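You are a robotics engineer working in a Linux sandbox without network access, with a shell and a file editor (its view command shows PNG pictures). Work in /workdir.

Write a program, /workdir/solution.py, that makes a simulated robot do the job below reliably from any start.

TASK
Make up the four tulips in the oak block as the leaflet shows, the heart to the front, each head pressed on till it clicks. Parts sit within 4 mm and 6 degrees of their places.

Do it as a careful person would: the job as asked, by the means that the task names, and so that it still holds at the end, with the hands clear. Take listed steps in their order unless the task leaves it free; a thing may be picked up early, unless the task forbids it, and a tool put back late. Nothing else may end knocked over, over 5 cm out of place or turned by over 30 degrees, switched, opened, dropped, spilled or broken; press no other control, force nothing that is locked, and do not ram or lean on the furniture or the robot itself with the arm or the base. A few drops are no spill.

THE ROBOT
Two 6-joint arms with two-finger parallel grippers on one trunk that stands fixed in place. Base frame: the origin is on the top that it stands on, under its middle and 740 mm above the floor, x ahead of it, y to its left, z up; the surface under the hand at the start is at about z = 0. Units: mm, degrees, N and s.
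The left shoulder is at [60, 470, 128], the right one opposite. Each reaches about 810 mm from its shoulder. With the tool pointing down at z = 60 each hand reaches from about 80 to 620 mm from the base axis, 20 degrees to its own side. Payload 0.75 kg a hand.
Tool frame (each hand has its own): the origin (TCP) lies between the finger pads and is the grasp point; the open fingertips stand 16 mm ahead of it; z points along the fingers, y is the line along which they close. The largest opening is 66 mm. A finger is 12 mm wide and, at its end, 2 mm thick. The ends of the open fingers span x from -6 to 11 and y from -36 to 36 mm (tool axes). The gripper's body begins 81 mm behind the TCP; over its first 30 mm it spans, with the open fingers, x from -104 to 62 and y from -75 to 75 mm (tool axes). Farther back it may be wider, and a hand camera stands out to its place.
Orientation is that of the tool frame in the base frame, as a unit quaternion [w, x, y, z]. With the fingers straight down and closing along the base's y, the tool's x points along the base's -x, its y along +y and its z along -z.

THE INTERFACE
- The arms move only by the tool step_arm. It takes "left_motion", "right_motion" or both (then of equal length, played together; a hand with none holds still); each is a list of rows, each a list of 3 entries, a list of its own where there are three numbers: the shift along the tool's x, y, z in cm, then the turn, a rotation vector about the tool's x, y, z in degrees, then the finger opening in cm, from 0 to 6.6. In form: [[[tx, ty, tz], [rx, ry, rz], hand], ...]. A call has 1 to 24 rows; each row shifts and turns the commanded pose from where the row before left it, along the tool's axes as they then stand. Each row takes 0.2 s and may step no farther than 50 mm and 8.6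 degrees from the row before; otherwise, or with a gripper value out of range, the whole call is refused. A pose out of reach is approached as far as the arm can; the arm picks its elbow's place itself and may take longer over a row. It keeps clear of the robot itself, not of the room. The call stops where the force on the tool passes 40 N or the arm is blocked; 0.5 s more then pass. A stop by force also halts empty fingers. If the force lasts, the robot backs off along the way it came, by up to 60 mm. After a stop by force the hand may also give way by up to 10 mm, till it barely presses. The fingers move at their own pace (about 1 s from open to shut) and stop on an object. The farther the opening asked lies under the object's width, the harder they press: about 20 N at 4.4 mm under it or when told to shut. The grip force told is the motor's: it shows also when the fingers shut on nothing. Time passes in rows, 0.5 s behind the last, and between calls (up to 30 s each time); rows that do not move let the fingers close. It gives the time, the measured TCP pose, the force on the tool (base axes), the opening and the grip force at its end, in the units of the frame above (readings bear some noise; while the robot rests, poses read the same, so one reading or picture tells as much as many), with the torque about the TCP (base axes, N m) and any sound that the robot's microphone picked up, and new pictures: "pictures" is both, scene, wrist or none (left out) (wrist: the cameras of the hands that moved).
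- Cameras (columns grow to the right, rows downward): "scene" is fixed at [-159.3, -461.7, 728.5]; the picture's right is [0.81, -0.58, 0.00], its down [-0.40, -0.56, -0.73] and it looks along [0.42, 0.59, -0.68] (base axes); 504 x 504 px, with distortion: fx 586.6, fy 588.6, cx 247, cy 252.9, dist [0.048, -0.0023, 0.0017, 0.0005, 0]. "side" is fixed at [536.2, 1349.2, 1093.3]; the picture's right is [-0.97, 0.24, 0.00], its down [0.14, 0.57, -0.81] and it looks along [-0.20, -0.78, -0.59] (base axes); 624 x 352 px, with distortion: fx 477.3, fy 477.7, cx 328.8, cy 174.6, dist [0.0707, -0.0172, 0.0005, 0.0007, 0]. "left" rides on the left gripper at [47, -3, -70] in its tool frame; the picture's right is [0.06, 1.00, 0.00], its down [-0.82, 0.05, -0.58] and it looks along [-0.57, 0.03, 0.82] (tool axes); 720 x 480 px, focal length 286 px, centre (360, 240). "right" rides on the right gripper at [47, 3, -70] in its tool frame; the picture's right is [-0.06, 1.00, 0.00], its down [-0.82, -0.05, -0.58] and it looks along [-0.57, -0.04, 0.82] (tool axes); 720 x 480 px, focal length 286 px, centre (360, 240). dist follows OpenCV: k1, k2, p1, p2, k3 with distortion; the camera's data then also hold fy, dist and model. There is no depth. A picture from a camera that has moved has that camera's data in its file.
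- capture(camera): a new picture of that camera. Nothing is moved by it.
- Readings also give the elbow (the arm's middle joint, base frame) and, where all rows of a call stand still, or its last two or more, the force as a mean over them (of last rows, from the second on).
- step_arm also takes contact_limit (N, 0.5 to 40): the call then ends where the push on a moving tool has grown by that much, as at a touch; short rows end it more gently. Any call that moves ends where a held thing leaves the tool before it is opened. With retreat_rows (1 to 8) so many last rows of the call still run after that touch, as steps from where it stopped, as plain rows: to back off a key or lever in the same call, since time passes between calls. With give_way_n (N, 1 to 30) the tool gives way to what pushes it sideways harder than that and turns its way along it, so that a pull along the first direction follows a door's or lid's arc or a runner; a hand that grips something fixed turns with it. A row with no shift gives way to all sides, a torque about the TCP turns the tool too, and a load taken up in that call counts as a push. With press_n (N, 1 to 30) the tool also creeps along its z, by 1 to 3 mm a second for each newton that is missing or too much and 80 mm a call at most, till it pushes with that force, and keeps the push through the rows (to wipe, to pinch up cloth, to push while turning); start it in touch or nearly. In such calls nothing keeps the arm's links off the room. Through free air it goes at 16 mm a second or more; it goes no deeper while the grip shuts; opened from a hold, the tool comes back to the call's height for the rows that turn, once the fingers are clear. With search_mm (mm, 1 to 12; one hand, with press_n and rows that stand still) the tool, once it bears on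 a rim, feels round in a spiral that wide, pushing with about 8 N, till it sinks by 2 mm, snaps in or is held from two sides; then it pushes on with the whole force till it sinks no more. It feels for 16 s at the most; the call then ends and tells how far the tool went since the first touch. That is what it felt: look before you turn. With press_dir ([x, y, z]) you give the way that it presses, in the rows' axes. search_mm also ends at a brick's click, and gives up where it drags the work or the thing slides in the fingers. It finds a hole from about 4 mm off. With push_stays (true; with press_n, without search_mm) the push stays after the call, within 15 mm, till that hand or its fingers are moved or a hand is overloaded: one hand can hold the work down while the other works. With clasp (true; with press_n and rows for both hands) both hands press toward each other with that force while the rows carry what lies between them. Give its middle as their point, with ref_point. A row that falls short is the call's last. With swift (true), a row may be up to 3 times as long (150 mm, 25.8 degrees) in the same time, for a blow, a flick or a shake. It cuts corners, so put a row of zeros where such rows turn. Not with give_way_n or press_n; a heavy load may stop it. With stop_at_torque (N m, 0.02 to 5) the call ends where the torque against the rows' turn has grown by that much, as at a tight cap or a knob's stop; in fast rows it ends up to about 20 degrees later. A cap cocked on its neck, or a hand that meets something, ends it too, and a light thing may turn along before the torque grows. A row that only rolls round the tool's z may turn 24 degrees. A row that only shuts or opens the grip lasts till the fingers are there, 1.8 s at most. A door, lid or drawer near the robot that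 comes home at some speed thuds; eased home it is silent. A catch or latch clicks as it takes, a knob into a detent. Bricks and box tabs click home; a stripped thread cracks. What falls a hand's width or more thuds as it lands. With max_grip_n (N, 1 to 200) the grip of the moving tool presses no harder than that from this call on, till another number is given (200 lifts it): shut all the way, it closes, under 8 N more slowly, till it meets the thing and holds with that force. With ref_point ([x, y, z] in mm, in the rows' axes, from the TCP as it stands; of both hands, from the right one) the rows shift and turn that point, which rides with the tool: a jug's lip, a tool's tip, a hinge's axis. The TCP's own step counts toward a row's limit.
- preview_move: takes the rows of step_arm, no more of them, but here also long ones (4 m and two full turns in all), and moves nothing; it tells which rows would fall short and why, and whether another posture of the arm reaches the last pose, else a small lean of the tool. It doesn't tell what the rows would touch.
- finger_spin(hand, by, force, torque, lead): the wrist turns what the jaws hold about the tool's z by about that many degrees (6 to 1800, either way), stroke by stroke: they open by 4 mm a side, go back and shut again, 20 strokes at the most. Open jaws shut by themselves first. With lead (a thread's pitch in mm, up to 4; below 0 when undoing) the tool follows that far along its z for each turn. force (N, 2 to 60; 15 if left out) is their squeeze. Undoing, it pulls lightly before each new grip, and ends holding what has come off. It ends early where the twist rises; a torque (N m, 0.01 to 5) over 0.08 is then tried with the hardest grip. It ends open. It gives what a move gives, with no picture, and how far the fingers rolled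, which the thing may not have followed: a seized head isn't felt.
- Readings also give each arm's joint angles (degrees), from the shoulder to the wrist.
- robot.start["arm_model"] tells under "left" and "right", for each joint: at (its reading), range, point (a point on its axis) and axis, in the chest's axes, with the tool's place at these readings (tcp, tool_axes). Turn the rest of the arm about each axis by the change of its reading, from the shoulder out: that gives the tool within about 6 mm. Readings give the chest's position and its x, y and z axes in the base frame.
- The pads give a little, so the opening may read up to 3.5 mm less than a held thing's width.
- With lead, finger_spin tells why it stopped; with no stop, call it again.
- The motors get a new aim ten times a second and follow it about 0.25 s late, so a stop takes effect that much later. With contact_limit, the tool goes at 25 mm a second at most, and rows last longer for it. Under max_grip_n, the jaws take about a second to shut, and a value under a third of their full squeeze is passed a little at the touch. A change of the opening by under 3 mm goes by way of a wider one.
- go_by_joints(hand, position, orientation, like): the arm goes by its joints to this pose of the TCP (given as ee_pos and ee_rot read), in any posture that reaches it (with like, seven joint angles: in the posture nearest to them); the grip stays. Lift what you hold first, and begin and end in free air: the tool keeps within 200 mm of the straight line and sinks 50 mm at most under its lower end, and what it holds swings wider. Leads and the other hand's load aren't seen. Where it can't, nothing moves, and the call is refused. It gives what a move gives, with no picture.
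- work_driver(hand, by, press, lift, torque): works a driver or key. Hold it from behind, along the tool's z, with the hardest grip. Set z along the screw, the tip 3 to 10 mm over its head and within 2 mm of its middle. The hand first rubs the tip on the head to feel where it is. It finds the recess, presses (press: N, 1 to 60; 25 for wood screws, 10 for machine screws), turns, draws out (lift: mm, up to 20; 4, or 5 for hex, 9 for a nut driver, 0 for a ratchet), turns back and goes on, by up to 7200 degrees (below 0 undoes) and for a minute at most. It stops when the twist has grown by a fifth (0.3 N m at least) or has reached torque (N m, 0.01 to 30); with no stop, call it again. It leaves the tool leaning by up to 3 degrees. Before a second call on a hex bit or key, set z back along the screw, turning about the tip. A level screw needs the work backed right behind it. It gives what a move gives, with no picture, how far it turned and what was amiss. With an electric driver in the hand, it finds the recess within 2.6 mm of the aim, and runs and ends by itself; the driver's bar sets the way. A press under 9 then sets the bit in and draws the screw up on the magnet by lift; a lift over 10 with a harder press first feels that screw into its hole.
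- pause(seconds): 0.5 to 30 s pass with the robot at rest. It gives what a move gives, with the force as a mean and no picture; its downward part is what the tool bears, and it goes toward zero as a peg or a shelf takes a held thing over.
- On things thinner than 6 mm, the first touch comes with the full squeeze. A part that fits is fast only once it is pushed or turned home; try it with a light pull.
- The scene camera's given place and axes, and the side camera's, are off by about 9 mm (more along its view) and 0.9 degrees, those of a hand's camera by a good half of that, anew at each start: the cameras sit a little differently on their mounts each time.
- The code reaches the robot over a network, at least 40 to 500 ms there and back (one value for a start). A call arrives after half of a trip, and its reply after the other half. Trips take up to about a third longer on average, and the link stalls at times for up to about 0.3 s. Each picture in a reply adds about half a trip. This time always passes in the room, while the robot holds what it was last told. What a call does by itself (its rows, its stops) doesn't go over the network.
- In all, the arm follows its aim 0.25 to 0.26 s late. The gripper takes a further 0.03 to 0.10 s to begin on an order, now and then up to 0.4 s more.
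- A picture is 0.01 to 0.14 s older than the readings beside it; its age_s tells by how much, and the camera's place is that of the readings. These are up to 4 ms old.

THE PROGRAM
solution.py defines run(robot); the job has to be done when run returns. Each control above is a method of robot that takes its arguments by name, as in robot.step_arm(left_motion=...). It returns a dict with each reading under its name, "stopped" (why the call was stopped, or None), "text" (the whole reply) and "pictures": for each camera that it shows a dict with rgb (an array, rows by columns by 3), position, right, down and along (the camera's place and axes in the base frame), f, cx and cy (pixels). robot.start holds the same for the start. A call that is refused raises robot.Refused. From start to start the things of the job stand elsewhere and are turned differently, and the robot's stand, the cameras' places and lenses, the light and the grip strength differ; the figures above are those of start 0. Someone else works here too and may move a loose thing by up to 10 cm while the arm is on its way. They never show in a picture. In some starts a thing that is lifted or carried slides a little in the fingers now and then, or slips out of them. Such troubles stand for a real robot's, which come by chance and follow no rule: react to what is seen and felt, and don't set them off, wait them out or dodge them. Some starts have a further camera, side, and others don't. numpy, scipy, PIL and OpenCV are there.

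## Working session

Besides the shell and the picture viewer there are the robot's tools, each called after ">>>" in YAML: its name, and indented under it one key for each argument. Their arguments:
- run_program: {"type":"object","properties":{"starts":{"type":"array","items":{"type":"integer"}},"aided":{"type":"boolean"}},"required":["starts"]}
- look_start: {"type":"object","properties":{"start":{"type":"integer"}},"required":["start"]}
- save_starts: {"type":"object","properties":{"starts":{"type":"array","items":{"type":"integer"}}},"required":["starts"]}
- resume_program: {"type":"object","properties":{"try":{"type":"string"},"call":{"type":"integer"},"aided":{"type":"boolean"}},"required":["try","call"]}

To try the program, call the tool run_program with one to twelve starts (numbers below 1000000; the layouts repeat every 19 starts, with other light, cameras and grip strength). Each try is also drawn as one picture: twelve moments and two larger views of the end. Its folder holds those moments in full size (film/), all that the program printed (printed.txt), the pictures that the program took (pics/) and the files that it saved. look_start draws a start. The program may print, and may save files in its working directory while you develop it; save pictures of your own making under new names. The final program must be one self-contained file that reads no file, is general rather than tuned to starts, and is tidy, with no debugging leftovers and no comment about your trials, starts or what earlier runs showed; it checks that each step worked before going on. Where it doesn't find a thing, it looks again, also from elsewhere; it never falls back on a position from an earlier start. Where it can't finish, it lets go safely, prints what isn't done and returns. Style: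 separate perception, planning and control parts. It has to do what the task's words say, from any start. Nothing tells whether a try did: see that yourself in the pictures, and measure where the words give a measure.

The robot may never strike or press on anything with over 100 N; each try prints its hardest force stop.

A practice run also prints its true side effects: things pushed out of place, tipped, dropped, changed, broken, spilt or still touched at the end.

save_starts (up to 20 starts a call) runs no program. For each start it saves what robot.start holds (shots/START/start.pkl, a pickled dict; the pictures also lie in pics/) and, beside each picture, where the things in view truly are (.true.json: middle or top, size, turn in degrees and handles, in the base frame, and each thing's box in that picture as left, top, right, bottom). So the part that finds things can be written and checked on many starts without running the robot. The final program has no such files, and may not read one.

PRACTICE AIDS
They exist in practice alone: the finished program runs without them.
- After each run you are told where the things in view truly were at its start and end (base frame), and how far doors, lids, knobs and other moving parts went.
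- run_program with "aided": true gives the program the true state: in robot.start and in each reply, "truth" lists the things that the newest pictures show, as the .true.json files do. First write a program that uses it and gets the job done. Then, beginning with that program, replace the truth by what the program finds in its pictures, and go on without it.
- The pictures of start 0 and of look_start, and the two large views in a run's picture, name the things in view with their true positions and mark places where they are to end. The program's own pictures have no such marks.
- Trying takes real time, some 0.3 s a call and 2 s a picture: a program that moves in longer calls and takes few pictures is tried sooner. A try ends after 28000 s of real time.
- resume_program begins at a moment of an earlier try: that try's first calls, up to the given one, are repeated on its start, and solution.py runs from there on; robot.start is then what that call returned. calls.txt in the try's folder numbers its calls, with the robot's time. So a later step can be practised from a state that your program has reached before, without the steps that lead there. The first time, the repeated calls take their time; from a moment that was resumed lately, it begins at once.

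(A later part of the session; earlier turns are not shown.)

```bash
cd /workdir; cat w/s3_planning.py
```

```text
# =============================================================================================
# Planning: clearances, postures and paths
# =============================================================================================

class HandShape:
    """The hand at one opening: its solids' face planes, and points all over them."""

    def __init__(self, opening):
        solids = hand_solids(opening)
        # The body keeps a little more distance than the fingers.
        margins = [0.0] * 4 + [4.0] * len(BODY_SOLIDS)
        planes = [np.unique(ConvexHull(solid).equations.round(4), axis=0) - (0, 0, 0, margin)
                  for solid, margin in zip(solids, margins)]
        self.planes = np.vstack(planes)
        self.firsts = np.cumsum([0] + [len(p) for p in planes[:-1]])
        points = np.vstack([along(a, b, 30.0) for solid in solids for a, b in itertools.combinations(solid, 2)])
        inner = points[np.unique(np.round(points / 16), axis=0, return_index=True)[1]]
        points = np.vstack(solids + [inner])
        self.balls = balls(points, np.where(points[:, 2] < -60, 4.0, 0.0))

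    def distances(self, points):
        """No more than the distances of points in the tool frame from the hand."""
        return np.maximum.reduceat(points @ self.planes[:, :3].T + self.planes[:, 3], self.firsts, 1).min(1)


@functools.cache
def hand_shape(opening):
    return HandShape(opening)


def link_balls(model, joints):
    _, (shoulder, _, elbow, wrist, _, _), _ = model.chain(joints)
    return np.vstack([balls(np.linspace(shoulder, elbow, 7)[2:], 48.0), balls(np.linspace(elbow, wrist, 9), 40.0)])


def arm_balls(model, joints, opening, load=NO_BALLS):
    """Balls all over an arm, with the margin that the other arm keeps."""
    hand = place_balls(model.tool(joints), np.vstack([hand_shape(round(opening)).balls, load]))
    return np.vstack([link_balls(model, joints), hand]) + (0, 0, 0, 10.0)


class Scene:
    """What the arms must keep clear of: boxes and groups of balls, by name."""

    def __init__(self):
        self.boxes, self.balls = {}, {}
        self.balls["trunk"] = np.vstack([balls(along((0, 0, 20), (0, 0, 70), 25), 68.0),
                                         balls(along((0, 0, 100), (0, 0, 700), 30), 40.0)])
        self.put_box("table", frame(origin=(300, 0, -50)), (1000, 1000, 50))
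        for side in (1, -1):
            self.put_box(f"base {side}", frame(origin=(40, 470 * side, 0)), (105, 100, 70))

    def put_box(self, name, pose, half, rim=False):
        self.boxes[name] = pose, np.array(half, float)
        if rim:
            corners = rectangle(*half)
            self.balls[name] = balls(place(pose, np.vstack([corners, rim_of(corners, 10.0)[0]])), 0.0)

    def put_block(self, pose):
        self.put_box("block", pose, (*BLOCK_HALF, BLOCK_TOP), rim=True)

    def put_part(self, part, pose):
        self.balls[part.name] = place_balls(pose, part.bulk)

    def drop(self, name):
        self.boxes.pop(name, None)
        self.balls.pop(name, None)

    def obstacles(self, ignore=(), extra=NO_BALLS):
        boxes = [box for name, box in self.boxes.items() if name not in ignore]
        groups = [group for name, group in self.balls.items() if name not in ignore]
        return Obstacles(boxes, np.vstack(groups + [extra]))


class Obstacles:
    def __init__(self, boxes, some_balls):
        self.balls = some_balls
        into = np.array([inverse(pose)[:3] for pose, _ in boxes]).reshape(-1, 4)
        self.axes, self.origins = into[:, :3].T, into[:, 3]
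        self.halves = np.array([half for _, half in boxes]).ravel()

    def from_boxes(self, some):
        beyond = (np.abs(some[:, :3] @ self.axes + self.origins) - self.halves).reshape(len(some), -1, 3)
        outside = np.maximum(beyond, 0.0)
        distances = np.sqrt(np.einsum("ijk,ijk->ij", outside, outside)) + np.minimum(beyond.max(-1), 0.0)
        return distances.min(1, initial=1e3) - some[:, 3]

    def from_balls(self, some):
        a, b = some[:, :3], self.balls[:, :3]
        squares = (a * a).sum(1)[:, None] + (b * b).sum(1) - 2 * a @ b.T
        return (np.sqrt(np.maximum(squares, 0.0)) - self.balls[:, 3]).min(1, initial=1e3) - some[:, 3]

    def gaps(self, some):
        """How far each of these balls is from the nearest obstacle."""
        return np.minimum(self.from_boxes(some), self.from_balls(some))


class Space:
    """The room that one arm has, with its hand at one opening and with what it carries."""

    LEVERS = np.radians([650.0, 650.0, 500.0, 230.0, 260.0, 130.0])

    def __init__(self, model, obstacles, opening, load=NO_BALLS):
        self.model, self.obstacles, self.load = model, obstacles, load
        self.hand = hand_shape(round(opening))

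    def clearance(self, joints):
        tool, obstacles = self.model.tool(joints), self.obstacles
        hand = (self.hand.distances(place(inverse(tool), obstacles.balls[:, :3])) - obstacles.balls[:, 3]).min()
        links, load = link_balls(self.model, joints), place_balls(tool, self.load)
        least = min(hand, obstacles.from_boxes(place_balls(tool, self.hand.balls)).min(),
                    obstacles.gaps(np.vstack([links, load])).min())
        return min(least, Obstacles([], links[:9]).from_balls(load).min(initial=1e3))

    def room(self, poses, needed=-1e3):
        """The least clearance along these tool poses, or the first that is less than needed."""
        path, least = [self.model.reach(pose) for pose in poses], 1e3
        if any(joints is None for joints in path):
            return -1e3
        for joints in path:
            least = min(least, self.clearance(joints))
            if least < needed:
                break
        return least

    def sweep(self, a, b, margin):
        """Steps along the straight joint path, short ones near things; None unless it keeps margin(joints)."""
        span = max(np.abs(b - a) @ self.LEVERS, 1e-6)
        steps, share, clearance = [], 0.0, self.clearance(a)
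        while share < 1.0:
            share = min(1.0, share + np.clip(2.0 * clearance, 10.0, 110.0) / span)
            steps.append(a + (b - a) * share)
            clearance = self.clearance(steps[-1])
            if clearance < margin(steps[-1]):
                return None
        return steps

    def escape(self, joints):
        """A joint path by which the hand gains room, in small steps, until it has enough or can get no more."""
        path, steps = [joints], 7.0 * unit(np.delete(box_corners(*[(-1, 0, 1)] * 3), 13, 0))
        while (room := self.clearance(path[-1])) < 20.0:
            tool = self.model.tool(path[-1])
            near = [self.model.reach(shifted(tool, step), self.model.SPARE) for step in steps]
            best = max((other for other in near if other is not None and np.abs(other - path[-1]).max() < 8),
                       key=self.clearance, default=path[-1])
            if self.clearance(best) < room + 1.5:
                break
            path.append(best)
        return path

    def route(self, start, goal):
        """A free joint path that ends in ever shorter steps."""
        first, last = self.escape(start), self.escape(goal)
        path = first + self.link(first[-1], last[-1]) + last[-2::-1]
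        return path[1:-1] + [goal + (path[-2] - goal) * share for share in (0.4, 0.1, 0.0)]

    def link(self, start, goal):
        """Free steps from one posture to another, straight if they can be, else by way of random postures."""
        ends = [(joints, min(0.8 * room, room - 1.5)) for joints in (start, goal) for room in [self.clearance(joints)]]

        def margin(joints):
            """Near its ends the path may come as close to things as the ends do."""
            return min(8.0 + 120.0 * growth, *(room + growth * (np.abs(joints - end) @ self.LEVERS) for end, room in ends))

        random, growth = np.random.default_rng(0), 0.1
        trees = [[start]], [[goal]]
        way = [start, goal] if self.sweep(start, goal, margin) else None
        for attempt in range(900):
            if way:
                break
            growth = 0.1 * 0.995 ** attempt
            share = random.choice([0.0, 0.5, 1.0, random.uniform()])
            lifted = self.model.reach(shifted(self.model.tool(start + (goal - start) * share),
                                              random.normal((-15, 0, 50), 25 + attempt / 7)))
            if lifted is None:
                continue
            via = np.clip(lifted + random.normal(0, attempt / 35, 6), self.model.LOW, self.model.HIGH)
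            if self.clearance(via) < margin(via) + 5:
                continue
            joined = []
            for tree in trees:
                nearest = sorted(tree, key=lambda branch: np.abs(branch[-1] - via) @ self.LEVERS)[:2] + tree[:1]
                branch = next((branch for branch in nearest if self.sweep(branch[-1], via, margin)), None)
                if branch:
                    tree.append(branch + [via])
                    joined.append(branch)
            if len(joined) == 2:
                way = joined[0] + [via] + joined[1][::-1]
        if not way:
            raise NoPath(f"the {self.model.side} arm has no free path")
        return [step for a, b in zip(way, way[1:]) for step in self.sweep(a, b, lambda _: -1e3)]

    def retreat(self, tool):
        """How far the hand can be drawn straight back."""
        return max(itertools.takewhile(lambda distance: self.room([backed(tool, distance)]) > 1.0, (36.0, 48.0, 60.0)),
                   default=RETREAT)


def aim_camera(model, target, azimuth, pitch, distance, raised=12.0):
    """The tool pose from which the camera sees the target at this distance, raised over the fingers' direction."""
    axes = hand_axes(azimuth, pitch)
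    sight = turn(-Y * raised) @ Z
    return frame(axes, target - axes @ (model.mount[:3, 3] + sight * distance))


def most_varied(features, count):
    """The numbers of as many rows as asked for that differ as much as they can."""
    chosen = [int(length(features - features.mean(0)).argmax())] if len(features) else []
    while len(chosen) < min(count, len(features)):
        chosen.append(int(length(features[:, None] - features[chosen]).min(1).argmax()))
    return chosen


def easy_views(space, target, pitches, distances, raised=12.0):
    """Tool poses for pictures of a place that are free and don't twist the wrist far, with their joints."""
    poses = [aim_camera(space.model, target, *way, raised) for way in itertools.product(range(-180, 180, 20), pitches, distances)]
    reached = [(pose, space.model.reach(pose)) for pose in poses]
    return [(pose, joints) for pose, joints in reached if joints is not None and abs(joints[5]) < 125
            and abs(joints[3]) < 75 and joints[4] > 25 and space.clearance(joints) > 18]


def varied_views(space, target, count):
    """Tool poses for pictures of a place, in postures that differ as much as they can."""
    ways = easy_views(space, target, (-30, -15, 0, 15, 30, 45, 55), (200, 260))
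    chosen = most_varied(np.array([joints * (1, 1, 1, 1, 1, 0.4) for _, joints in ways]).reshape(-1, 6), count)
    return [ways[k][0] for k in sorted(chosen, key=lambda k: -ways[k][1][5])]


def overhead_views(space, target, count):
    """Tool poses for wide pictures of a place from as high above it as can be, with the hand turned differently."""
    ways = easy_views(space, target, (-15, 0, 15, 30), (270, 310, 350))
    eyes = np.array([(pose @ space.model.mount)[:3, 3] - target for pose, _ in ways]).reshape(-1, 3)
    sides = np.array([pose[:3, 1] for pose, _ in ways]).reshape(-1, 3)
    return [ways[k][0] for k in spread_out(sides, 0.4 * length(eyes[:, :2]) - eyes[:, 2], 0.6, count, 0.0)]


def survey_views(space, target, distance, count, azimuth=None):
    """Tool poses for pictures of a place from different sides; with azimuth, the hand heads roughly that way."""
    for farther in (0, 50, 110):
        ways = easy_views(space, target, (-40, -30, -15, 0, 15), [distance + farther], 16.0)
        ways = [way for way in ways if azimuth is None or abs(wrap(bearing(-way[0][:3, 0]) - azimuth)) < 42]
        if len(ways) >= 3 * count:
            break
    chosen = most_varied(np.array([(pose @ space.model.mount)[:3, 3] for pose, _ in ways]).reshape(-1, 3), count)
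    return [ways[k][0] for k in sorted(chosen, key=lambda k: ways[k][1][5])]


def close_views(space, target, pitches, seen, row, count):
    """Tool poses for close pictures of a thing on the block, from sides where nothing in seen hides it."""
    ways = []
    for pose, _ in easy_views(space, target, pitches, (150, 185)):
        eye = (pose @ space.model.mount)[:3, 3]
        own_side = backed(pose, ArmModel.HAND)[1, 3] * space.model.mirror < 40
        if own_side and abs(unit((eye - target) * (1, 1, 0)) @ row) < 0.95 and seen.gaps(balls(along(target, eye, 6.0)[3:], 5.0)).min() > 0:
            ways.append((pose, unit(eye - target) * (1.0, 1.0, 0.7)))
    return [ways[k][0] for k in most_varied(np.array([sight for _, sight in ways]).reshape(-1, 3), count)]


def sight_is_free(eye, point, obstacles, hand, tool):
    """Whether nothing but the last few millimetres round a point lies between it and a camera."""
    sight = along(point + unit(eye - point) * 9.0, eye, 4.0)
    return min(obstacles.gaps(balls(sight, 0.0)).min() - 2.0, hand.distances(place(inverse(tool), sight)).min() - 3.0) > 0


def watching_poses(space, seat, holder, tool, opening, seen, row):
    """Yields the poses, the best first, from which one hand's camera can watch the other work at a seat.

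    The view should cross that of the holder's own camera, whose hand is at this tool pose. No things
    in seen may hide the seat, and the view must not run along the row of stems.
    """
    point = seat.pose[:3, 3]
    own = bearing(point - (tool @ holder.mount)[:3, 3])
    options = []
    for azimuth, steeper, distance, raised in itertools.product(range(-180, 180, 8), (-8, 0, 10, 20), (150, 180, 215, 255), (12, 28)):
        crossing = abs(wrap(azimuth - own))
        if 35 < crossing < 145 and abs(heading(azimuth) @ row) < 0.955:
            pose = aim_camera(space.model, point, azimuth, 90 - seat.elevation - steeper - raised, distance, raised)
            joints = space.model.reach(pose)
            if joints is not None:
                cost = abs(crossing - 98) / 25 + abs(steeper - 2) / 10 + distance / 40 + max(0.0, abs(joints[3]) - 90) / 30
                options.append((cost, pose, joints))
    hand, eyes = hand_shape(round(opening)), []
    for _, pose, joints in sorted(options, key=lambda option: option[0]):
        eye = (pose @ space.model.mount)[:3, 3]
        if (all(angle_between(eye - point, other - point) > 12 for other in eyes)
                and sight_is_free(eye, point, seen, hand, tool) and space.clearance(joints) > 12):
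            eyes.append(eye)
            yield pose


# A way to hold a part: the pads meet its axis at a height, so deep in the hand's z. The fingers are
< truncated lines 294-307 >
...in itertools.product(range(20, 39, 2), (52, 56, 61), spins, (8, 11, 13))]
    if isinstance(part, Head):
        return [Grasp(h, p, s, d, abs(h - 29) / 5 + abs(p - 42) / 12 + abs(d - 2) / 5)
                for h, p, s, d in itertools.product((26, 29, 32), (15, 25, 35, 42, 50, 60), spins, (2, 6))]
    return [Grasp(h, p, s, d, abs(h - 9) / 4 + abs(p - 58) / 14 + abs(d - 9) / 4 + abs(wrap(s - spin_wanted)) / 120)
            for h, p, s, d in itertools.product((7, 9, 11), (20, 30, 38, 45, 51, 58, 66, 80), spins, (9, 12))]


def backed(tool, distance):
    return tool @ frame(origin=-Z * distance)


def best_grasp(space, part, grasps, to_beat, later_cost):
    """The score and the grasp with the most room and the least cost, now and later; None unless it beats a score."""
    options = []
    for grasp in grasps:
        tool = part.pose @ hand_on(grasp)
        joints = space.model.reach(tool) if tool[2, 2] < -0.45 and abs(tool[2, 1]) < 0.5 else None
        if joints is not None:
            options.append((grasp.cost + 3 * abs(tool[2, 1]) + max(0.0, abs(joints[3]) - 70) / 40 + max(0.0, 52 - joints[2]) / 7, grasp, tool))
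    best = None
    for cost, grasp, tool in sorted(options, key=lambda option: option[0]):
        needed = max(-1.0, to_beat + cost)
        if needed >= 4.0:
            break
        poses = [backed(tool, distance) for distance in (0, 8, 16, 26, 38, 50)] + [shifted(tool, Z * z) for z in (22, 45)]
        room = min(4.0, space.room(poses, needed))
        if room > needed:
            score = room - 2.0 * max(0.0, 1.0 - room) - cost - later_cost(grasp)
            if score > to_beat:
                to_beat, best = score, (score, grasp)
    return best


# A place for a part: the frame of the hole's mouth or the pin's tip, how far below it the part's foot must
# get and should get, the heading that the part should have (or None), and from how high up to watch it.
Seat = namedtuple("Seat", "pose least most heading elevation")
# A way onto a seat: the tool's pose with the part's foot at the seat, and how much deeper it has room to go.
Way = namedtuple("Way", "cost tool depth")
HOVER, RETREAT = 14.0, 24.0


def seat_for(part, block, number):
    """The seat of a stem, a leaf or a head at one hole of the block."""
    hole, rise = frame(origin=place(block, HOLES[number])), STEM_LENGTHS[number] - HOLE_DEPTH
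    if isinstance(part, Stem):
        return Seat(hole, 11.0, HOLE_DEPTH - 4.0, None, 38.0)
    if isinstance(part, Leaf):
        return Seat(shifted(hole, Z * rise), 18.0, rise - 2.0, bearing(block[:3, 0]) + LEAF_DIRECTIONS[number], 8.0)
    return Seat(shifted(hole, Z * rise), SOCKET_HEIGHT + 2.0, SOCKET_HEIGHT + 2.0, None, 5.0)


def final_pose(part, seat):
    depth = HOLE_DEPTH if isinstance(part, Stem) else PIN_LENGTH if isinstance(part, Head) else seat.pose[2, 3] - BLOCK_TOP
    return seat.pose @ flat_frame(0.0, 0.0, seat.heading or 0.0, -depth)


def ways_onto(space, seat, held, spacing=6):
    """Yields the ways in which the hand can put what it holds on a seat, let go and draw back."""

    def room(tool, depth, distances=(0.0, RETREAT)):
        return space.room([backed(shifted(tool, -Z * depth), distance) for distance in distances], 1.0)

    for spin in range(-180, 180, spacing):
        tool = flat_frame(*seat.pose[:2, 3], spin, seat.pose[2, 3]) @ inverse(held)
        above = space.room([shifted(tool, Z * gap) for gap in (0.0, HOVER, 2 * HOVER)], 1.0)
        if above > 1.0 and room(tool, seat.least) > 1.0:
            depths = np.linspace(seat.least, seat.most, int((seat.most - seat.least) / (1.5 * spacing)) + 2)[1:]
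            depth = max(itertools.takewhile(lambda depth: room(tool, depth) > 1.5, depths), default=seat.least)
            joints = space.model.reach(tool)
            cost = (min((seat.most - depth) / 8, 6.0) + 6.0 - min(above, room(tool, (seat.least + depth) / 2), 6.0)
                    + (room(tool, depth, (40.0, 60.0)) < 1.0) * 2.0
                    + max(0.0, abs(joints[3]) - 80) / 30 + max(0.0, 60 - joints[2]) / 4 + max(0.0, 32 - joints[4]) / 8)
            yield Way(cost + (0.0 if seat.heading is None else abs(wrap(spin - seat.heading)) / 50), tool, depth)


def collar_hand(foot, azimuth, pitch):
    """The tool pose that holds the collar of a leaf on its stem."""
    return shifted(hand_on(Grasp(9.5, pitch, azimuth, 12.0, 0.0)), foot)


def best_swing(space, foot, angle):
    """The cost, the pitch and the two azimuths of the best swing that turns a leaf by an angle, or part of it."""
    options, azimuths = [], np.arange(-88.0, 272.0, 4.0)
    for pitch in (48.0, 54.0, 60.0, 65.0):
        free = [space.room([backed(collar_hand(foot, azimuth, pitch), distance) for distance in (0.0, RETREAT)], 2.0) > 2.0
                for azimuth in azimuths]
        for is_free, run in itertools.groupby(zip(free, azimuths), key=lambda pair: pair[0]):
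            run = [azimuth for _, azimuth in run]
            if is_free and len(run) > 2:
                span, middle = run[-1] - run[0], (run[0] + run[-1]) / 2
                half = angle / math.ceil(abs(angle) / span) / 2
                options.append((abs(angle) / span + 20.0 / span, pitch, middle - half, middle + half))
    return min(options, default=None)


class Planner:
    """Plans how parts get to their seats, with the other arm out of the way. whim() is added to the costs."""

    def __init__(self, models, scene, block, whim=lambda: 0.0):
        self.models, self.scene, self.block, self.whim = models, scene, block, whim

    def space(self, model, opening, ignore=(), extra=NO_BALLS):
        return Space(model, self.scene.obstacles(ignore, extra), opening)

    def pick(self, parts, seat=None, lift=0.0):
        """The best arm, part and grasp, of those with which a part can be put on the seat; lift raises the grasps."""
        options = []
        for model, part in itertools.product(self.models, parts):
            at_seat = self.space(model, part.width + 10.0, [part.name])

            @functools.cache
            def seat_cost(height, pitch, depth):
                held = inverse(hand_on(Grasp(height, pitch, 0.0, depth, 0.0)))
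                return min((way.cost / 3 for way in ways_onto(at_seat, seat._replace(heading=None), held, 12)), default=1e4)

            grasps = [grasp._replace(height=grasp.height + lift, cost=grasp.cost + self.whim())
                      for grasp in grasps_for(part, -(seat and seat.heading or 0.0))]
            far = length(model.shoulder - part.last_seen) / 150
            best = best_grasp(self.space(model, part.width + 14.0), part, grasps, max((option[0] + far for option in options), default=-1e3),
                              lambda grasp: seat_cost(grasp.height, grasp.pitch, grasp.depth) if seat else 0.0)
            if best:
                options.append((best[0] - far, model, part, best[1]))
        if not options:
            raise Trouble(f"there is no room to grasp the {parts[0].name}")
        note("grasp", [(option[0], option[1].side, option[2].name, list(option[3])) for option in options[-1:]])
        return options[-1][1:]

    def fitting(self, model, part, held, seat):
        """The best way onto a seat that the other hand can watch, and some poses to watch it from."""
        watcher, seen = next(other for other in self.models if other is not model), self.scene.obstacles(["block"])
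        for way in sorted(ways_onto(self.space(model, part.width + 10.0), seat, held), key=lambda way: way.cost + self.whim())[:12]:
            high, low = shifted(way.tool, Z * 2 * HOVER), shifted(way.tool, -Z * way.depth)
            swept = [arm_balls(model, model.reach(pose, model.SPARE), part.width + 10.0, place_balls(held, part.bulk))
                     for pose in (high, way.tool, between(way.tool, low, 0.5), low)]
            watches = watching_poses(self.space(watcher, WIDE_OPEN, extra=np.vstack(swept)), seat, model,
                                     shifted(way.tool, Z * HOVER / 2), part.width, seen, self.block[:3, 0])
            watches = list(itertools.islice(watches, 3))
            if watches:
                return way, watches
        raise Trouble(f"there is no room to fit the {part.name}")

    def swings(self, leaf, foot, angle):
        """For each arm that can turn a threaded leaf: the cost, the arm, the pitch and the two azimuths."""
        options = [(best_swing(self.space(model, leaf.width + 11.0, [leaf.name]), foot, angle), model) for model in self.models]
        if not any(best for best, _ in options):
            raise Trouble(f"there is no room to turn the {leaf.name}")
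        return [(best[0] + self.whim(), model, *best[1:]) for best, model in options if best]


def rehearse(models, scene, block, stems, leaves, heads):
    """For how many of the parts there would be no plan, with the block at this pose."""
    planner, done = Planner(models, copy.deepcopy(scene), block), []
    planner.scene.put_block(block)
    for number, parts in [(k, [stems[k]]) for k in STEM_ORDER] + [(k, leaves) for k in LEAF_ORDER] + [(k, [heads[k]]) for k in HEAD_ORDER]:
        parts = [part for part in parts if part.pose is not None and part not in done]
        try:
            if parts:
                seat = seat_for(parts[0], block, number)
                model, part, grasp = planner.pick(parts, seat)
                planner.scene.drop(part.name)
                planner.fitting(model, part, inverse(hand_on(grasp)), seat)
                planner.scene.put_part(part, final_pose(part, seat))
                if isinstance(part, Leaf):
                    planner.swings(part, final_pose(part, seat)[:3, 3], 10.0)
        except Trouble as trouble:
            note("rehearsal", block[:2, 3], len(done), str(trouble))
            break
        done.append(part if parts else None)
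    return 3 * len(HOLES) - len(done)


# The block is turned between the shut fingers of both hands. A hold tells at which end (+1 or -1 along
# the block) the left hand is, and which hand, if any, is rolled by half a turn.
Hold = namedtuple("Hold", "left_end rolled")
BLOCK_PLACE = np.array([352.0, 5.0])


def end_hand(block, hold, side, pitch, gap=0.0):
    """The tool pose at which the back of a finger bears on the top edge of one end of the block."""
    end = hold.left_end if side == "left" else -hold.left_end
    axes = hand_axes(bearing(block[:3, 0] * hold.left_end) - 90.0, pitch, 180.0 if hold.rolled == side else 0.0)
    return frame(axes, place(block, (end * (BLOCK_HALF[0] + 9.0 + gap), 0.0, BLOCK_TOP))) @ frame(origin=(-PAD_MIDDLE, 0.0, 2.0))


class BlockPlanner:
    """Searches a grid of the block's poses for a way to bring it, heart to the front, where both arms can work."""

    STEPS = np.array([12.0, 12.0, 7.5])
    HOLDS = [Hold(end, rolled) for end in (1, -1) for rolled in (None, "left", "right")]

    def __init__(self, spaces, obstacles, block):
        self.spaces, self.obstacles, self.block = spaces, obstacles, block
        # Places at which not all parts could be fitted.
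        self.shunned = []
        rim = np.vstack([rectangle(*BLOCK_HALF), rim_of(rectangle(*BLOCK_HALF), 10.0)[0]])
        self.rim = balls(np.vstack([rim + Z * 5, rim + Z * 30]), 0.0)
        self.first = 0, 0, round(wrap(bearing(block[:3, 0]) - HEART_TO_FRONT) / self.STEPS[2]) % 48
        self.gap, self.pitches = functools.cache(self.gap), functools.cache(self.pitches)
        self.least = min(6.0, self.gap(self.first) - 1.0)

    def pose(self, cell):
        return flat_frame(*(np.r_[self.block[:2, 3], HEART_TO_FRONT] + cell * self.STEPS))

    def gap(self, cell):
        return self.obstacles.gaps(place_balls(self.pose(cell), self.rim)).min()

    def pitches(self, cell, hold):
        """The least pitches at which the hands have room at the ends of the block, or None."""
        block, found = self.pose(cell), []
        if block[1, 0] * hold.left_end < -0.3:
            return None
        for space in self.spaces:
            tools = ((pitch, *(end_hand(block, hold, space.model.side, pitch, gap) for gap in (0.0, 8.0)))
                     for pitch in (0, 10, 20, 30, -12, -24, 40))
            found.append(next((pitch for pitch, on, off in tools if space.room([backed(off, 32), off, on], 2.0) > 2.0), None))
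            if found[-1] is None:
                return None
        return found

    def unfitness(self, cell):
        """How ill a cell suits the rest of the job."""
        spot = self.pose(cell)[:2, 3]
        shunned = sum(max(0.0, 1.0 - length(spot - other) / 28.0) * 140.0 for other in self.shunned)
        return length((spot - BLOCK_PLACE) * (0.7, 1.0)) + 2.0 * max(0.0, 16.0 - self.gap(cell)) + shunned

    def search(self):
        """The cells and holds from the block's pose to the best place that it can be brought to."""
        x, y = np.rint((BLOCK_PLACE - self.block[:2, 3]) / self.STEPS[:2]).astype(int)
        places = sorted(((x + i, y + j, 0) for i in range(-12, 10) for j in range(-6, 14)), key=self.unfitness)
        goal = next((cell for cell in places if self.gap(cell) > self.least and any(self.pitches(cell, hold) for hold in self.HOLDS)), places[0])

        def still_to_go(cell):
            return 1.6 * (12.0 * (abs(cell[0] - goal[0]) + abs(cell[1] - goal[1])) + 15.0 * min(cell[2], 48 - cell[2]))

        queue, done = [(0.0, 0.0, k, ((self.first, hold),)) for k, hold in enumerate(self.HOLDS)], {}
        numbers = itertools.count(len(queue))
        while queue and len(done) < 4000:
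            _, cost, _, way = heapq.heappop(queue)
            cell, hold = way[-1]
            if way[-1] in done or self.gap(cell) < self.least or not self.pitches(cell, hold):
                continue
            done[way[-1]] = way
            if cell == goal:
                break
            cost += max(0.0, 20.0 - self.gap(cell)) + max(map(abs, self.pitches(cell, hold))) / 5
            moves = [((cell[0] + i, cell[1] + j, (cell[2] + k) % 48), hold, length(np.multiply((i, j, k), (12, 12, 15))))
                     for i, j, k in itertools.product((-1, 0, 1), repeat=3)]
            for next_cell, next_hold, price in moves + [(cell, other, 120.0) for other in self.HOLDS]:
                if (next_cell, next_hold) not in done:
                    heapq.heappush(queue, (cost + price + still_to_go(next_cell), cost + price, next(numbers), way + ((next_cell, next_hold),)))
        ways = [way for (cell, _), way in done.items() if cell[2] == 0]
        if not ways:
            raise Trouble("there is no room to turn the block")
        return min(ways, key=lambda way: self.unfitness(way[-1][0]) + len(way) / 100)

    def first_stroke(self, way):
        """The first hold of a way, and the block's poses and the hands' pitches while it lasts."""
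        hold = way[0][1]
        cells = [cell for cell, _ in itertools.takewhile(lambda step: step[1] == hold, way)]
        return hold, [(self.pose(cell), self.pitches(cell, hold)) for cell in cells]
```

```bash
cd /workdir; cat w/s4_control.py w/s5_job.py
```

```text
# =============================================================================================
# Control: soft, sticky joints under a controller that takes steps of the tool
# =============================================================================================

class Arm:
    """One arm: where it is, what it was last told, and what it carries."""

    # How far the command must lead a joint to move it against friction, and its N m per degree.
    FRICTION = np.array([0.12, 0.85, 0.35, 0.04, 0.1, 0.0])
    STIFFNESS = np.array([2.5, 4.8, 5.3, 1.1, 1.25, 0.5])
    # How far a joint gives way to gravity, in degrees for a N m.
    DROOP = np.array([0.0, -0.28, 0.0, 0.7, 0.4, 0.0])
    # The controller passes over very small steps unless a little roll comes with them.
    WIGGLE = np.array([0.0, 0.0, 0.0, 0.0, 0.0, 0.8])

    def __init__(self, side, start):
        self.side = side
        self.model = ArmModel(side, start)
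        self.read = self.model.start_joints
        self.aim = self.read.copy()
        self.opening = self.width = WIDE_OPEN
        self.squeeze = 200.0
        self.sag, self.trend = np.array([0.0, -1.3, 0.0, 0.0, 0.0, 0.0]), np.zeros(6)
        self.part, self.held, self.source = None, None, None
        self.force = np.zeros(3)

    @property
    def joints(self):
        return self.model.true_joints(self.read)

    @property
    def tool(self):
        return self.model.tool(self.joints)

    @property
    def load(self):
        return NO_BALLS if self.part is None else place_balls(self.held, self.part.bulk)

    @property
    def holds(self):
        """Whether the fingers still span the part that they took."""
        return self.part is not None and self.width > 0.5 * self.part.width

    @property
    def foot(self):
        """The held part's foot in the tool frame."""
        return self.held[:3, 3]

    @property
    def body(self):
        return arm_balls(self.model, self.joints, self.width, self.load)

    def strain(self, joints, force, point=(0.0, 0.0, 0.0)):
        """What to add to the command for the hand to push with this force at a point of the tool."""
        return np.degrees(force @ self.model.rates(joints, point)) / 1000.0 / self.STIFFNESS

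    def rest(self, read):
        """The command under which the joints stay at these read angles without strain."""
        return read - self.sag - self.DROOP * self.model.loads(read)

    def aims_along(self, path):
        """Commands that take the joints along a path of read angles, leading each against its friction."""
        aims = []
        for before, after in zip([self.read] + path, path):
            ways = np.sign(after - before) * (np.abs(after - before) > 0.02)
            self.trend = np.where(ways, ways, self.trend)
            aims.append(self.rest(after) + ways * self.FRICTION)
        return aims

    def step_toward(self, goal, point, weights):
        """The best small step toward these true joint angles, for the place of a point of the tool.

        The big joints move jerkily, so they stay stuck where the wrist can make up for them.
        """
        error = goal - self.joints
        rates = np.vstack([self.model.rates(self.joints, point) * np.array(weights)[:, None],
                           0.3 * self.model.chain(self.joints)[2].T])
        options = []
        for big in itertools.product((False, True), repeat=3):
            free = np.array(big + (True,) * 3)
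            step = np.zeros(6)
            step[free] = np.linalg.lstsq(rates[:, free], rates @ error, rcond=None)[0]
            jerks = free * np.sqrt(self.FRICTION) * np.where(step * self.trend > 0, 0.07, 0.2) * length(rates.T)
            options.append((length(np.r_[rates @ (error - step), jerks]), step))
        return min(options, key=lambda option: option[0])[1]

    def rows_to(self, aim):
        """Rows that take the command to these read angles, none longer than a row may be."""
        before, after = self.model.chain(self.aim)[0], self.model.chain(aim)[0]
        step = inverse(before) @ after
        rotation = turn_vector(step)
        if length(step[:3, 3]) > 48 or length(rotation) > 8.4 or np.abs(aim - self.aim).max() > 16:
            return self.rows_to((self.aim + aim) / 2) + self.rows_to(aim)
        self.aim = aim
        return [[(step[:3, 3] / 10).tolist(), rotation.tolist(), self.opening / 10]]


class Rig:
    """Both arms and their cameras."""

    def __init__(self, robot, scene):
        self.robot, self.scene = robot, scene
        self.left, self.right = Arm("left", robot.start), Arm("right", robot.start)
        self.arms = self.left, self.right
        self.models = self.left.model, self.right.model
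        self.snaps = 0

    def other(self, arm):
        return self.right if arm is self.left else self.left

    def arm_of(self, model):
        return self.left if model is self.left.model else self.right

    def take_in(self, reply):
        for arm in self.arms:
            arm.read = arm.model.joints_in(reply)
            arm.width = reply[arm.side + "_gripper_width"]
            arm.force = np.array(reply[arm.side + "_force"])
        self.snaps += any(line.startswith("heard") and ("snap" in line or "click" in line) for line in reply["text"].splitlines())
        return reply

    def send(self, aims, **options):
        """Plays lists of commands, by arm, together."""
        rows = {arm: [] for arm in aims}
        for k in range(max(map(len, aims.values()))):
            for arm, some in aims.items():
                rows[arm] += arm.rows_to(some[min(k, len(some) - 1)])
            for arm in aims:
                rows[arm] += arm.rows_to(arm.aim) * (max(map(len, rows.values())) - len(rows[arm]))
        for k in range(0, max(map(len, rows.values())), 24):
            motions = {arm.side + "_motion": some[k:k + 24] for arm, some in rows.items()}
            reply = self.take_in(self.robot.step_arm(**motions, **options))
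            if reply["stopped"] or "now the measured one" in reply["text"]:
                for arm in aims:
                    arm.aim = arm.read.copy()
                raise Trouble(reply["stopped"] or "an arm fell short")

    def follow(self, arm, path, learn=0.0):
        """Takes an arm along true joint angles; learn is the share of its miss that is put down to sag."""
        path = [arm.model.read_joints(joints) for joints in path]
        last = path[-1] - ([arm.read] + path)[-2]
        aims, rest = arm.aims_along(path), arm.rest(path[-1])
        self.send({arm: aims + [aim + arm.WIGGLE * way for aim in (aims[-1], rest) for way in (1, -1)] + [rest]})
        NOTES.append((LOG[-1]["n"], "follow", arm.side, path[-1], arm.read, last, arm.sag.copy(), learn, len(path)))
        telling = (np.abs(last) > 0.02) | (np.arange(6) > 2)
        arm.sag += learn * telling * np.clip(arm.read - path[-1], -1.0, 1.0)

    def carry(self, poses, forces):
        """Takes both tools through lists of poses together, each pushing with its list of forces."""
        aims = {}
        for arm in self.arms:
            path = [arm.model.read_joints(self.joints_for(arm, pose)) for pose in poses[arm]]
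            some = [aim + arm.strain(joints, force) for aim, joints, force in zip(arm.aims_along(path), path, forces[arm])]
            aims[arm] = some + [some[-1] + arm.WIGGLE, some[-1]]
        self.send(aims)

    def space(self, arm, opening=None, load=None, ignore=(), other=None):
        """The arm's room. other stands for the other arm's body where that is to be elsewhere."""
        obstacles = self.scene.obstacles(ignore, self.other(arm).body if other is None else other)
        return Space(arm.model, obstacles, arm.width if opening is None else opening,
                     arm.load if load is None else load)

    def joints_for(self, arm, pose):
        joints = arm.model.reach(pose, arm.model.SPARE)
        if joints is None:
            raise Trouble(f"the {arm.side} arm can't reach a pose")
        return joints

    def travel(self, arm, pose):
        """Goes to a pose by any free path."""
        self.follow(arm, self.space(arm).route(arm.joints, self.joints_for(arm, pose)), 0.5)

    def visit(self, arm, poses):
        """Goes to each of these poses to which there is a path, and yields there."""
        for pose in poses:
            try:
                self.travel(arm, pose)
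            except NoPath:
                continue
            yield pose

    def park(self, arm):
        """Takes a hand out of the other's way."""
        side = 1.0 if arm is self.left else -1.0
        pose = frame(hand_axes(-30 * side, 0), (260.0, 370.0 * side, 270.0))
        if length(arm.tool[:3, 3] - pose[:3, 3]) > 40:
            self.travel(arm, pose)

    def line(self, arm, poses, pace):
        """The joint path that takes the tool through the poses in straight steps of this length."""
        path = []
        for a, b in zip([arm.tool] + list(poses), poses):
            span = max(length(b[:3, 3] - a[:3, 3]), 2.5 * length(turn_vector(inverse(a) @ b)))
            shares = np.linspace(0, 1, int(span / pace) + 2)[1:]
            path += [self.joints_for(arm, between(a, b, share)) for share in shares]
        return path

    def slide(self, arm, *poses, pace=12.0, learn=0.7):
        self.follow(arm, self.line(arm, poses, pace), learn)

    def draw_back(self, arm, ignore):
        """Draws an open hand straight back from a part, as far as there is room."""
        distance = self.space(arm, ignore=[ignore.name]).retreat(arm.tool)
        self.slide(arm, backed(arm.tool, 12.0), backed(arm.tool, distance), pace=9.0)

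    def nudge(self, arm, pose, point, weights=(1.0, 1.0, 0.4), learn=0.5):
        """One small move that brings a point of the tool toward where this pose has it."""
        self.follow(arm, [arm.joints + arm.step_toward(self.joints_for(arm, pose), point, weights)], learn)

    def settle(self, arm, pose, within, point=(0.0, 0.0, 0.0), weights=(1.0, 1.0, 0.4), tries=5):
        """Nudges the joints until a point of the tool is where this pose has it."""
        for _ in range(tries):
            note("settle", place(arm.tool, point) - place(pose, point))
            if length((place(pose, point) - place(arm.tool, point)) * weights) < within:
                return
            self.nudge(arm, pose, point, weights)

    def rub(self, arm, point, radius):
        """Circles a point of the tool by the wrist alone, and keeps up whatever push there is."""
        rates = arm.tool[:3, :3].T @ arm.model.rates(arm.joints, point)[:, 3:5]
        steps = [np.linalg.lstsq(rates, heading(60 * k) * (1.5, 1.0, 0.0) * radius, rcond=None)[0] for k in range(12)]
        self.send({arm: [arm.aim + np.r_[0.0, 0.0, 0.0, step, 0.0] for step in steps] + [arm.aim] * 2})

    def press(self, arm, most, deepest):
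        """Presses the held part straight down, harder and harder, until it snaps or has sunk so far."""
        snaps, rest, start = self.snaps, arm.aim, place(arm.tool, arm.foot)
        for force in np.arange(2.5, most + 0.1, 2.5):
            gone = place(arm.tool, arm.foot) - start
            if self.snaps > snaps or -gone[2] > deepest:
                break
            rest = rest + arm.step_toward(self.joints_for(arm, shifted(arm.tool, gone * (-0.7, -0.7, 0.0))), arm.foot, (1.0, 1.0, 0.7))
            aim = rest + arm.strain(arm.joints, -Z * force, arm.foot)
            self.send({arm: [aim + arm.WIGGLE, aim]})
            note("press", force, place(arm.tool, arm.foot) - start, arm.force, self.snaps - snaps)

    def relax(self, arm):
        self.send({arm: [(arm.aim + arm.rest(arm.read)) / 2] + [arm.rest(arm.read)] * 2})

    def grip(self, arm, opening, force=200.0):
        """Moves the fingers alone and returns the opening that they come to."""
        if (opening, force) != (arm.opening, arm.squeeze):
            arm.opening, arm.squeeze = float(opening), force
            self.send({arm: [arm.aim] * 2}, max_grip_n=force)
        return arm.width

    def look(self, *arms):
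        """New pictures from the cameras of these arms, at rest."""
        still = {arm.side + "_motion": arm.rows_to(arm.aim) for arm in arms}
        reply = self.take_in(self.robot.step_arm(pictures="wrist", **still))
        hands = {arm: [place(arm.tool, solid) for solid in hand_solids(arm.width)] for arm in self.arms}
        views = [View(arm.model, reply, hands[self.other(arm)]) for arm in arms]
        return views if len(arms) > 1 else views[0]


# =============================================================================================
# The job: looking
# =============================================================================================

class Table:
    """What is known of the things on the table, and the looking that it comes from."""

    def __init__(self, rig):
        self.rig, self.scene = rig, rig.scene
        self.block, self.calibrated = None, False
        self.stems = [Stem(size) for size in STEM_LENGTHS]
        self.leaves = [Leaf(number) for number in range(1, len(HOLES) + 1)]
        self.heads = [Head(colour) for colour in HEAD_COLOURS]
        # Until they have been seen, the parts and the leaflet may be anywhere within these.
        self.scene.put_box("unseen", frame(origin=(300, 0, 0)), (500, 600, 85))
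        self.scene.put_box("leaflet", frame(turn(Y * 25), (440, 110, 0)) @ frame(origin=(100, 0, 100)), (100, 320, 200))

    def put(self, part, pose):
        part.pose = pose
        self.scene.drop(part.name)
        if pose is not None:
            part.last_seen = place(pose, part.probes[:, :3].mean(0))
            self.scene.put_part(part, pose)

    def put_block(self, pose):
        self.block = levelled(pose)
        self.scene.put_block(self.block)

    def views_of(self, arm, spot, distance, count, azimuth=None):
        self.rig.park(self.rig.other(arm))
        self.rig.grip(arm, WIDE_OPEN)
        poses = survey_views(self.rig.space(arm), np.array(spot, float), distance, count, azimuth)
        return [self.rig.look(arm) for _ in self.rig.visit(arm, poses)]

    def seek_block(self, arm):
        """Looks over the table from several places until the block is seen."""
        spots = [(320, 20), (250, 20), (390, 20), (320, 140), (320, -100)]
        if self.block is not None:
            spots.insert(0, self.block[:2, 3])
        for x, y in spots:
            for _ in self.rig.visit(arm, overhead_views(self.rig.space(arm), np.array([x, y, BLOCK_TOP]), 3)):
                fit = find_block(self.rig.look(arm))
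                if fit:
                    self.put_block(refit_block([fit.marks[0].view], fit.pose).pose if self.calibrated else fit.pose)
                    return fit
        raise Trouble("the block is not to be seen")

    def calibrate(self):
        """Looks at the block from many postures, to learn how each arm and camera is off."""
        rig = self.rig
        for _ in range(3):
            finger_fits, block_fits = [], []
            for arm in (rig.right, rig.left):
                rig.park(rig.other(arm))
                fits = [self.seek_block(arm)]
                for _ in rig.visit(arm, varied_views(rig.space(arm), place(self.block, Z * BLOCK_TOP), 8)):
                    fits.append(find_block(rig.look(arm)))
                fits = [fit for fit in fits if fit]
                finger_fits += find_fingers([fit.marks[0].view for fit in fits])
                block_fits += fits
            block, misfits = calibrate(rig.models, finger_fits, block_fits, self.block)
            self.put_block(block)
            note("calibrate", misfits, [arm.model.errors.copy() for arm in rig.arms], self.block)
            if len(block_fits) >= 10 and np.percentile(misfits, 85) < 5:
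                self.calibrated = True
                return [fit.marks[0].view for fit in block_fits]
        raise Trouble("the cameras could not be calibrated")

    def survey_stems(self):
        """Finds the stems and their rest, with the left hand's camera."""
        arm, seen = self.rig.left, []
        for spot in ((270, 260, 20), (220, 190, 20), (340, 320, 20), (200, 330, 20), (350, 170, 20)):
            views = self.views_of(arm, spot, 380, 2, -80)
            poses = [fit.pose @ frame(origin=Z * stem.size / 2) for stem, fit in find_stems(views, self.stems).items()]
            seen += views
            if poses:
                middle = np.mean(poses, 0)
                views = self.views_of(arm, middle[:3, 3], 290, 3, bearing(middle[:3, 2]) - 90)
                for stem, fit in find_stems(views, self.stems).items():
                    self.put(stem, fit.pose)
            if all(stem.pose is not None for stem in self.stems):
                break
        raised = [stem.pose @ frame(origin=Z * stem.shoulder / 2) for stem in self.stems if stem.pose is not None and stem.pose[2, 3] > 12]
        if raised:
            middle = np.mean(raised, 0)
            rest = flat_frame(*middle[:2, 3], bearing(middle[:3, 2]), middle[2, 3] - REST_STEMS)
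            half = REST_HALF[1] + 20.0 * (len(self.stems) - len(raised))
            self.scene.put_box("rest", rest, (REST_HALF[0], half, REST_PLATE))
            for side in (1, -1):
                self.scene.put_box(f"rail {side}", rest @ frame(origin=X * REST_RAILS * side), (4.0, half, REST_TOP), rim=True)
        return seen

    def survey_board(self):
        """Finds the heads, the leaves and their peg board, with the right hand's camera."""
        arm, seen = self.rig.right, []
        for spot in ((310, -180, 30), (240, -110, 30), (400, -250, 30), (230, -270, 30), (400, -100, 30)):
            views = self.views_of(arm, spot, 380, 3, 70)
            seen += views
            fits = [find_head(views, head, around(spot, 260)) for head in self.heads if head.colour != "white"]
            if sum(fit is not None for fit in fits) < 2:
                continue
            middle = np.median([fit.pose[:3, 3] for fit in fits if fit], 0)
            views = self.views_of(arm, middle + (80, 10, 15), 260, 4, 80)
            for head in self.heads:
                fit = find_head(views, head, around(middle, 130))
                self.put(head, fit and fit.pose)
            for leaf, fit in zip(self.leaves, find_leaves(views, around(middle + (130, 10, 0), 170), len(self.leaves))):
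                self.put(leaf, fit.pose)
            if all(part.pose is not None for part in self.leaves + self.heads):
                break
        feet = np.array([part.pose[:3, 3] for part in self.leaves + self.heads if part.pose is not None and part.pose[2, 2] > 0.9])
        board = find_board(views, feet)
        if board is None:
            raise Trouble("the peg board is not to be seen")
        self.scene.put_box("board", board, (*BOARD_HALF, BOARD_TOP), rim=True)
        self.scene.balls["pegs"] = balls(place(board, np.vstack([PEGS + Z * z for z in (2, 6, 10, PEG_TOP - BOARD_TOP - 2)])), 2.8)
        self.scene.put_box("beyond the board", frame(origin=(300, board[1, 3] - 460, 0)), (500, 300, 45))
        note("board", board)
        return seen

    def survey(self):
        views = self.calibrate()[::2] + self.survey_stems() + self.survey_board()
        for view in views:
            view.update()
        leaflet = find_leaflet(views)
        if leaflet is not None:
            back = frame(turn(Y * LEAFLET_LEAN)) @ frame(origin=(70, 0, LEAFLET_HEIGHT / 2))
            self.scene.put_box("leaflet", leaflet @ back, (73, LEAFLET_HALF + 5, LEAFLET_HEIGHT / 2 + 5), rim=True)
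            self.scene.put_box("leaflet's foot", leaflet @ frame(origin=X * (LEAFLET_DEPTH + 60) / 2), (LEAFLET_DEPTH / 2 - 25, LEAFLET_HALF + 5, 100))
        self.scene.drop("unseen")
        note("survey", leaflet, {part.name: part.pose for part in self.stems + self.leaves + self.heads} and 0)
        note("parts", [(part.name, part.pose) for part in self.stems + self.leaves + self.heads])

    def rescan(self, part, spot, distance, radius):
        """Takes new pictures of a place and notes the loose parts of this one's kind that they show."""
        arm = self.rig.left if spot[1] > 20 else self.rig.right
        views, region = self.views_of(arm, (*spot[:2], 20.0), distance, 3), around(spot, radius)
        if len(views) < 2:
            return
        if isinstance(part, Stem):
            for stem, fit in find_stems(views, self.stems).items():
                if not stem.fitted:
                    self.put(stem, fit.pose)
        elif isinstance(part, Head):
            fit = find_head(views, part, region)
            self.put(part, fit and fit.pose)
        else:
            self.put(part, None)
            for fit in find_leaves(views, region, len(self.leaves)):
                known = [leaf for leaf in self.leaves if leaf.pose is not None and length(leaf.pose[:3, 3] - fit.pose[:3, 3]) < 12]
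                leaf = next(iter(known or [leaf for leaf in [part] + self.leaves if leaf.pose is None and not leaf.fitted]), None)
                if leaf is not None and not leaf.fitted:
                    self.put(leaf, fit.pose)

    def search(self, part):
        """Looks for a part where it was last, then all over the table."""
        spots = sorted(box_corners((200, 400), (-330, -110, 110, 330), [0]), key=lambda spot: length(spot - part.last_seen))
        for spot in [part.last_seen] + spots:
            self.rescan(part, spot, 330, 200)
            if part.pose is not None:
                self.rescan(part, part.last_seen, 260, 90)
            if part.pose is not None:
                note("found", part.name, part.pose)
                return
        raise Trouble(f"the {part.name} is not to be found")

    def close_looks(self, target, pitches, count, ignore):
        """Yields pictures of a thing on the block from one side after another, up to count from each hand."""
        rig, seen = self.rig, self.scene.obstacles([part.name for part in ignore])
        poses = {arm: close_views(rig.space(arm, WIDE_OPEN, other=NO_BALLS), target, pitches, seen, self.block[:3, 0], count)
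                 for arm in rig.arms}
        for arm in sorted(rig.arms, key=lambda arm: (-len(poses[arm]), length(arm.tool[:3, 3] - target))):
            rig.park(rig.other(arm))
            rig.grip(arm, WIDE_OPEN)
            for _ in rig.visit(arm, poses[arm]):
                yield rig.look(arm)
```

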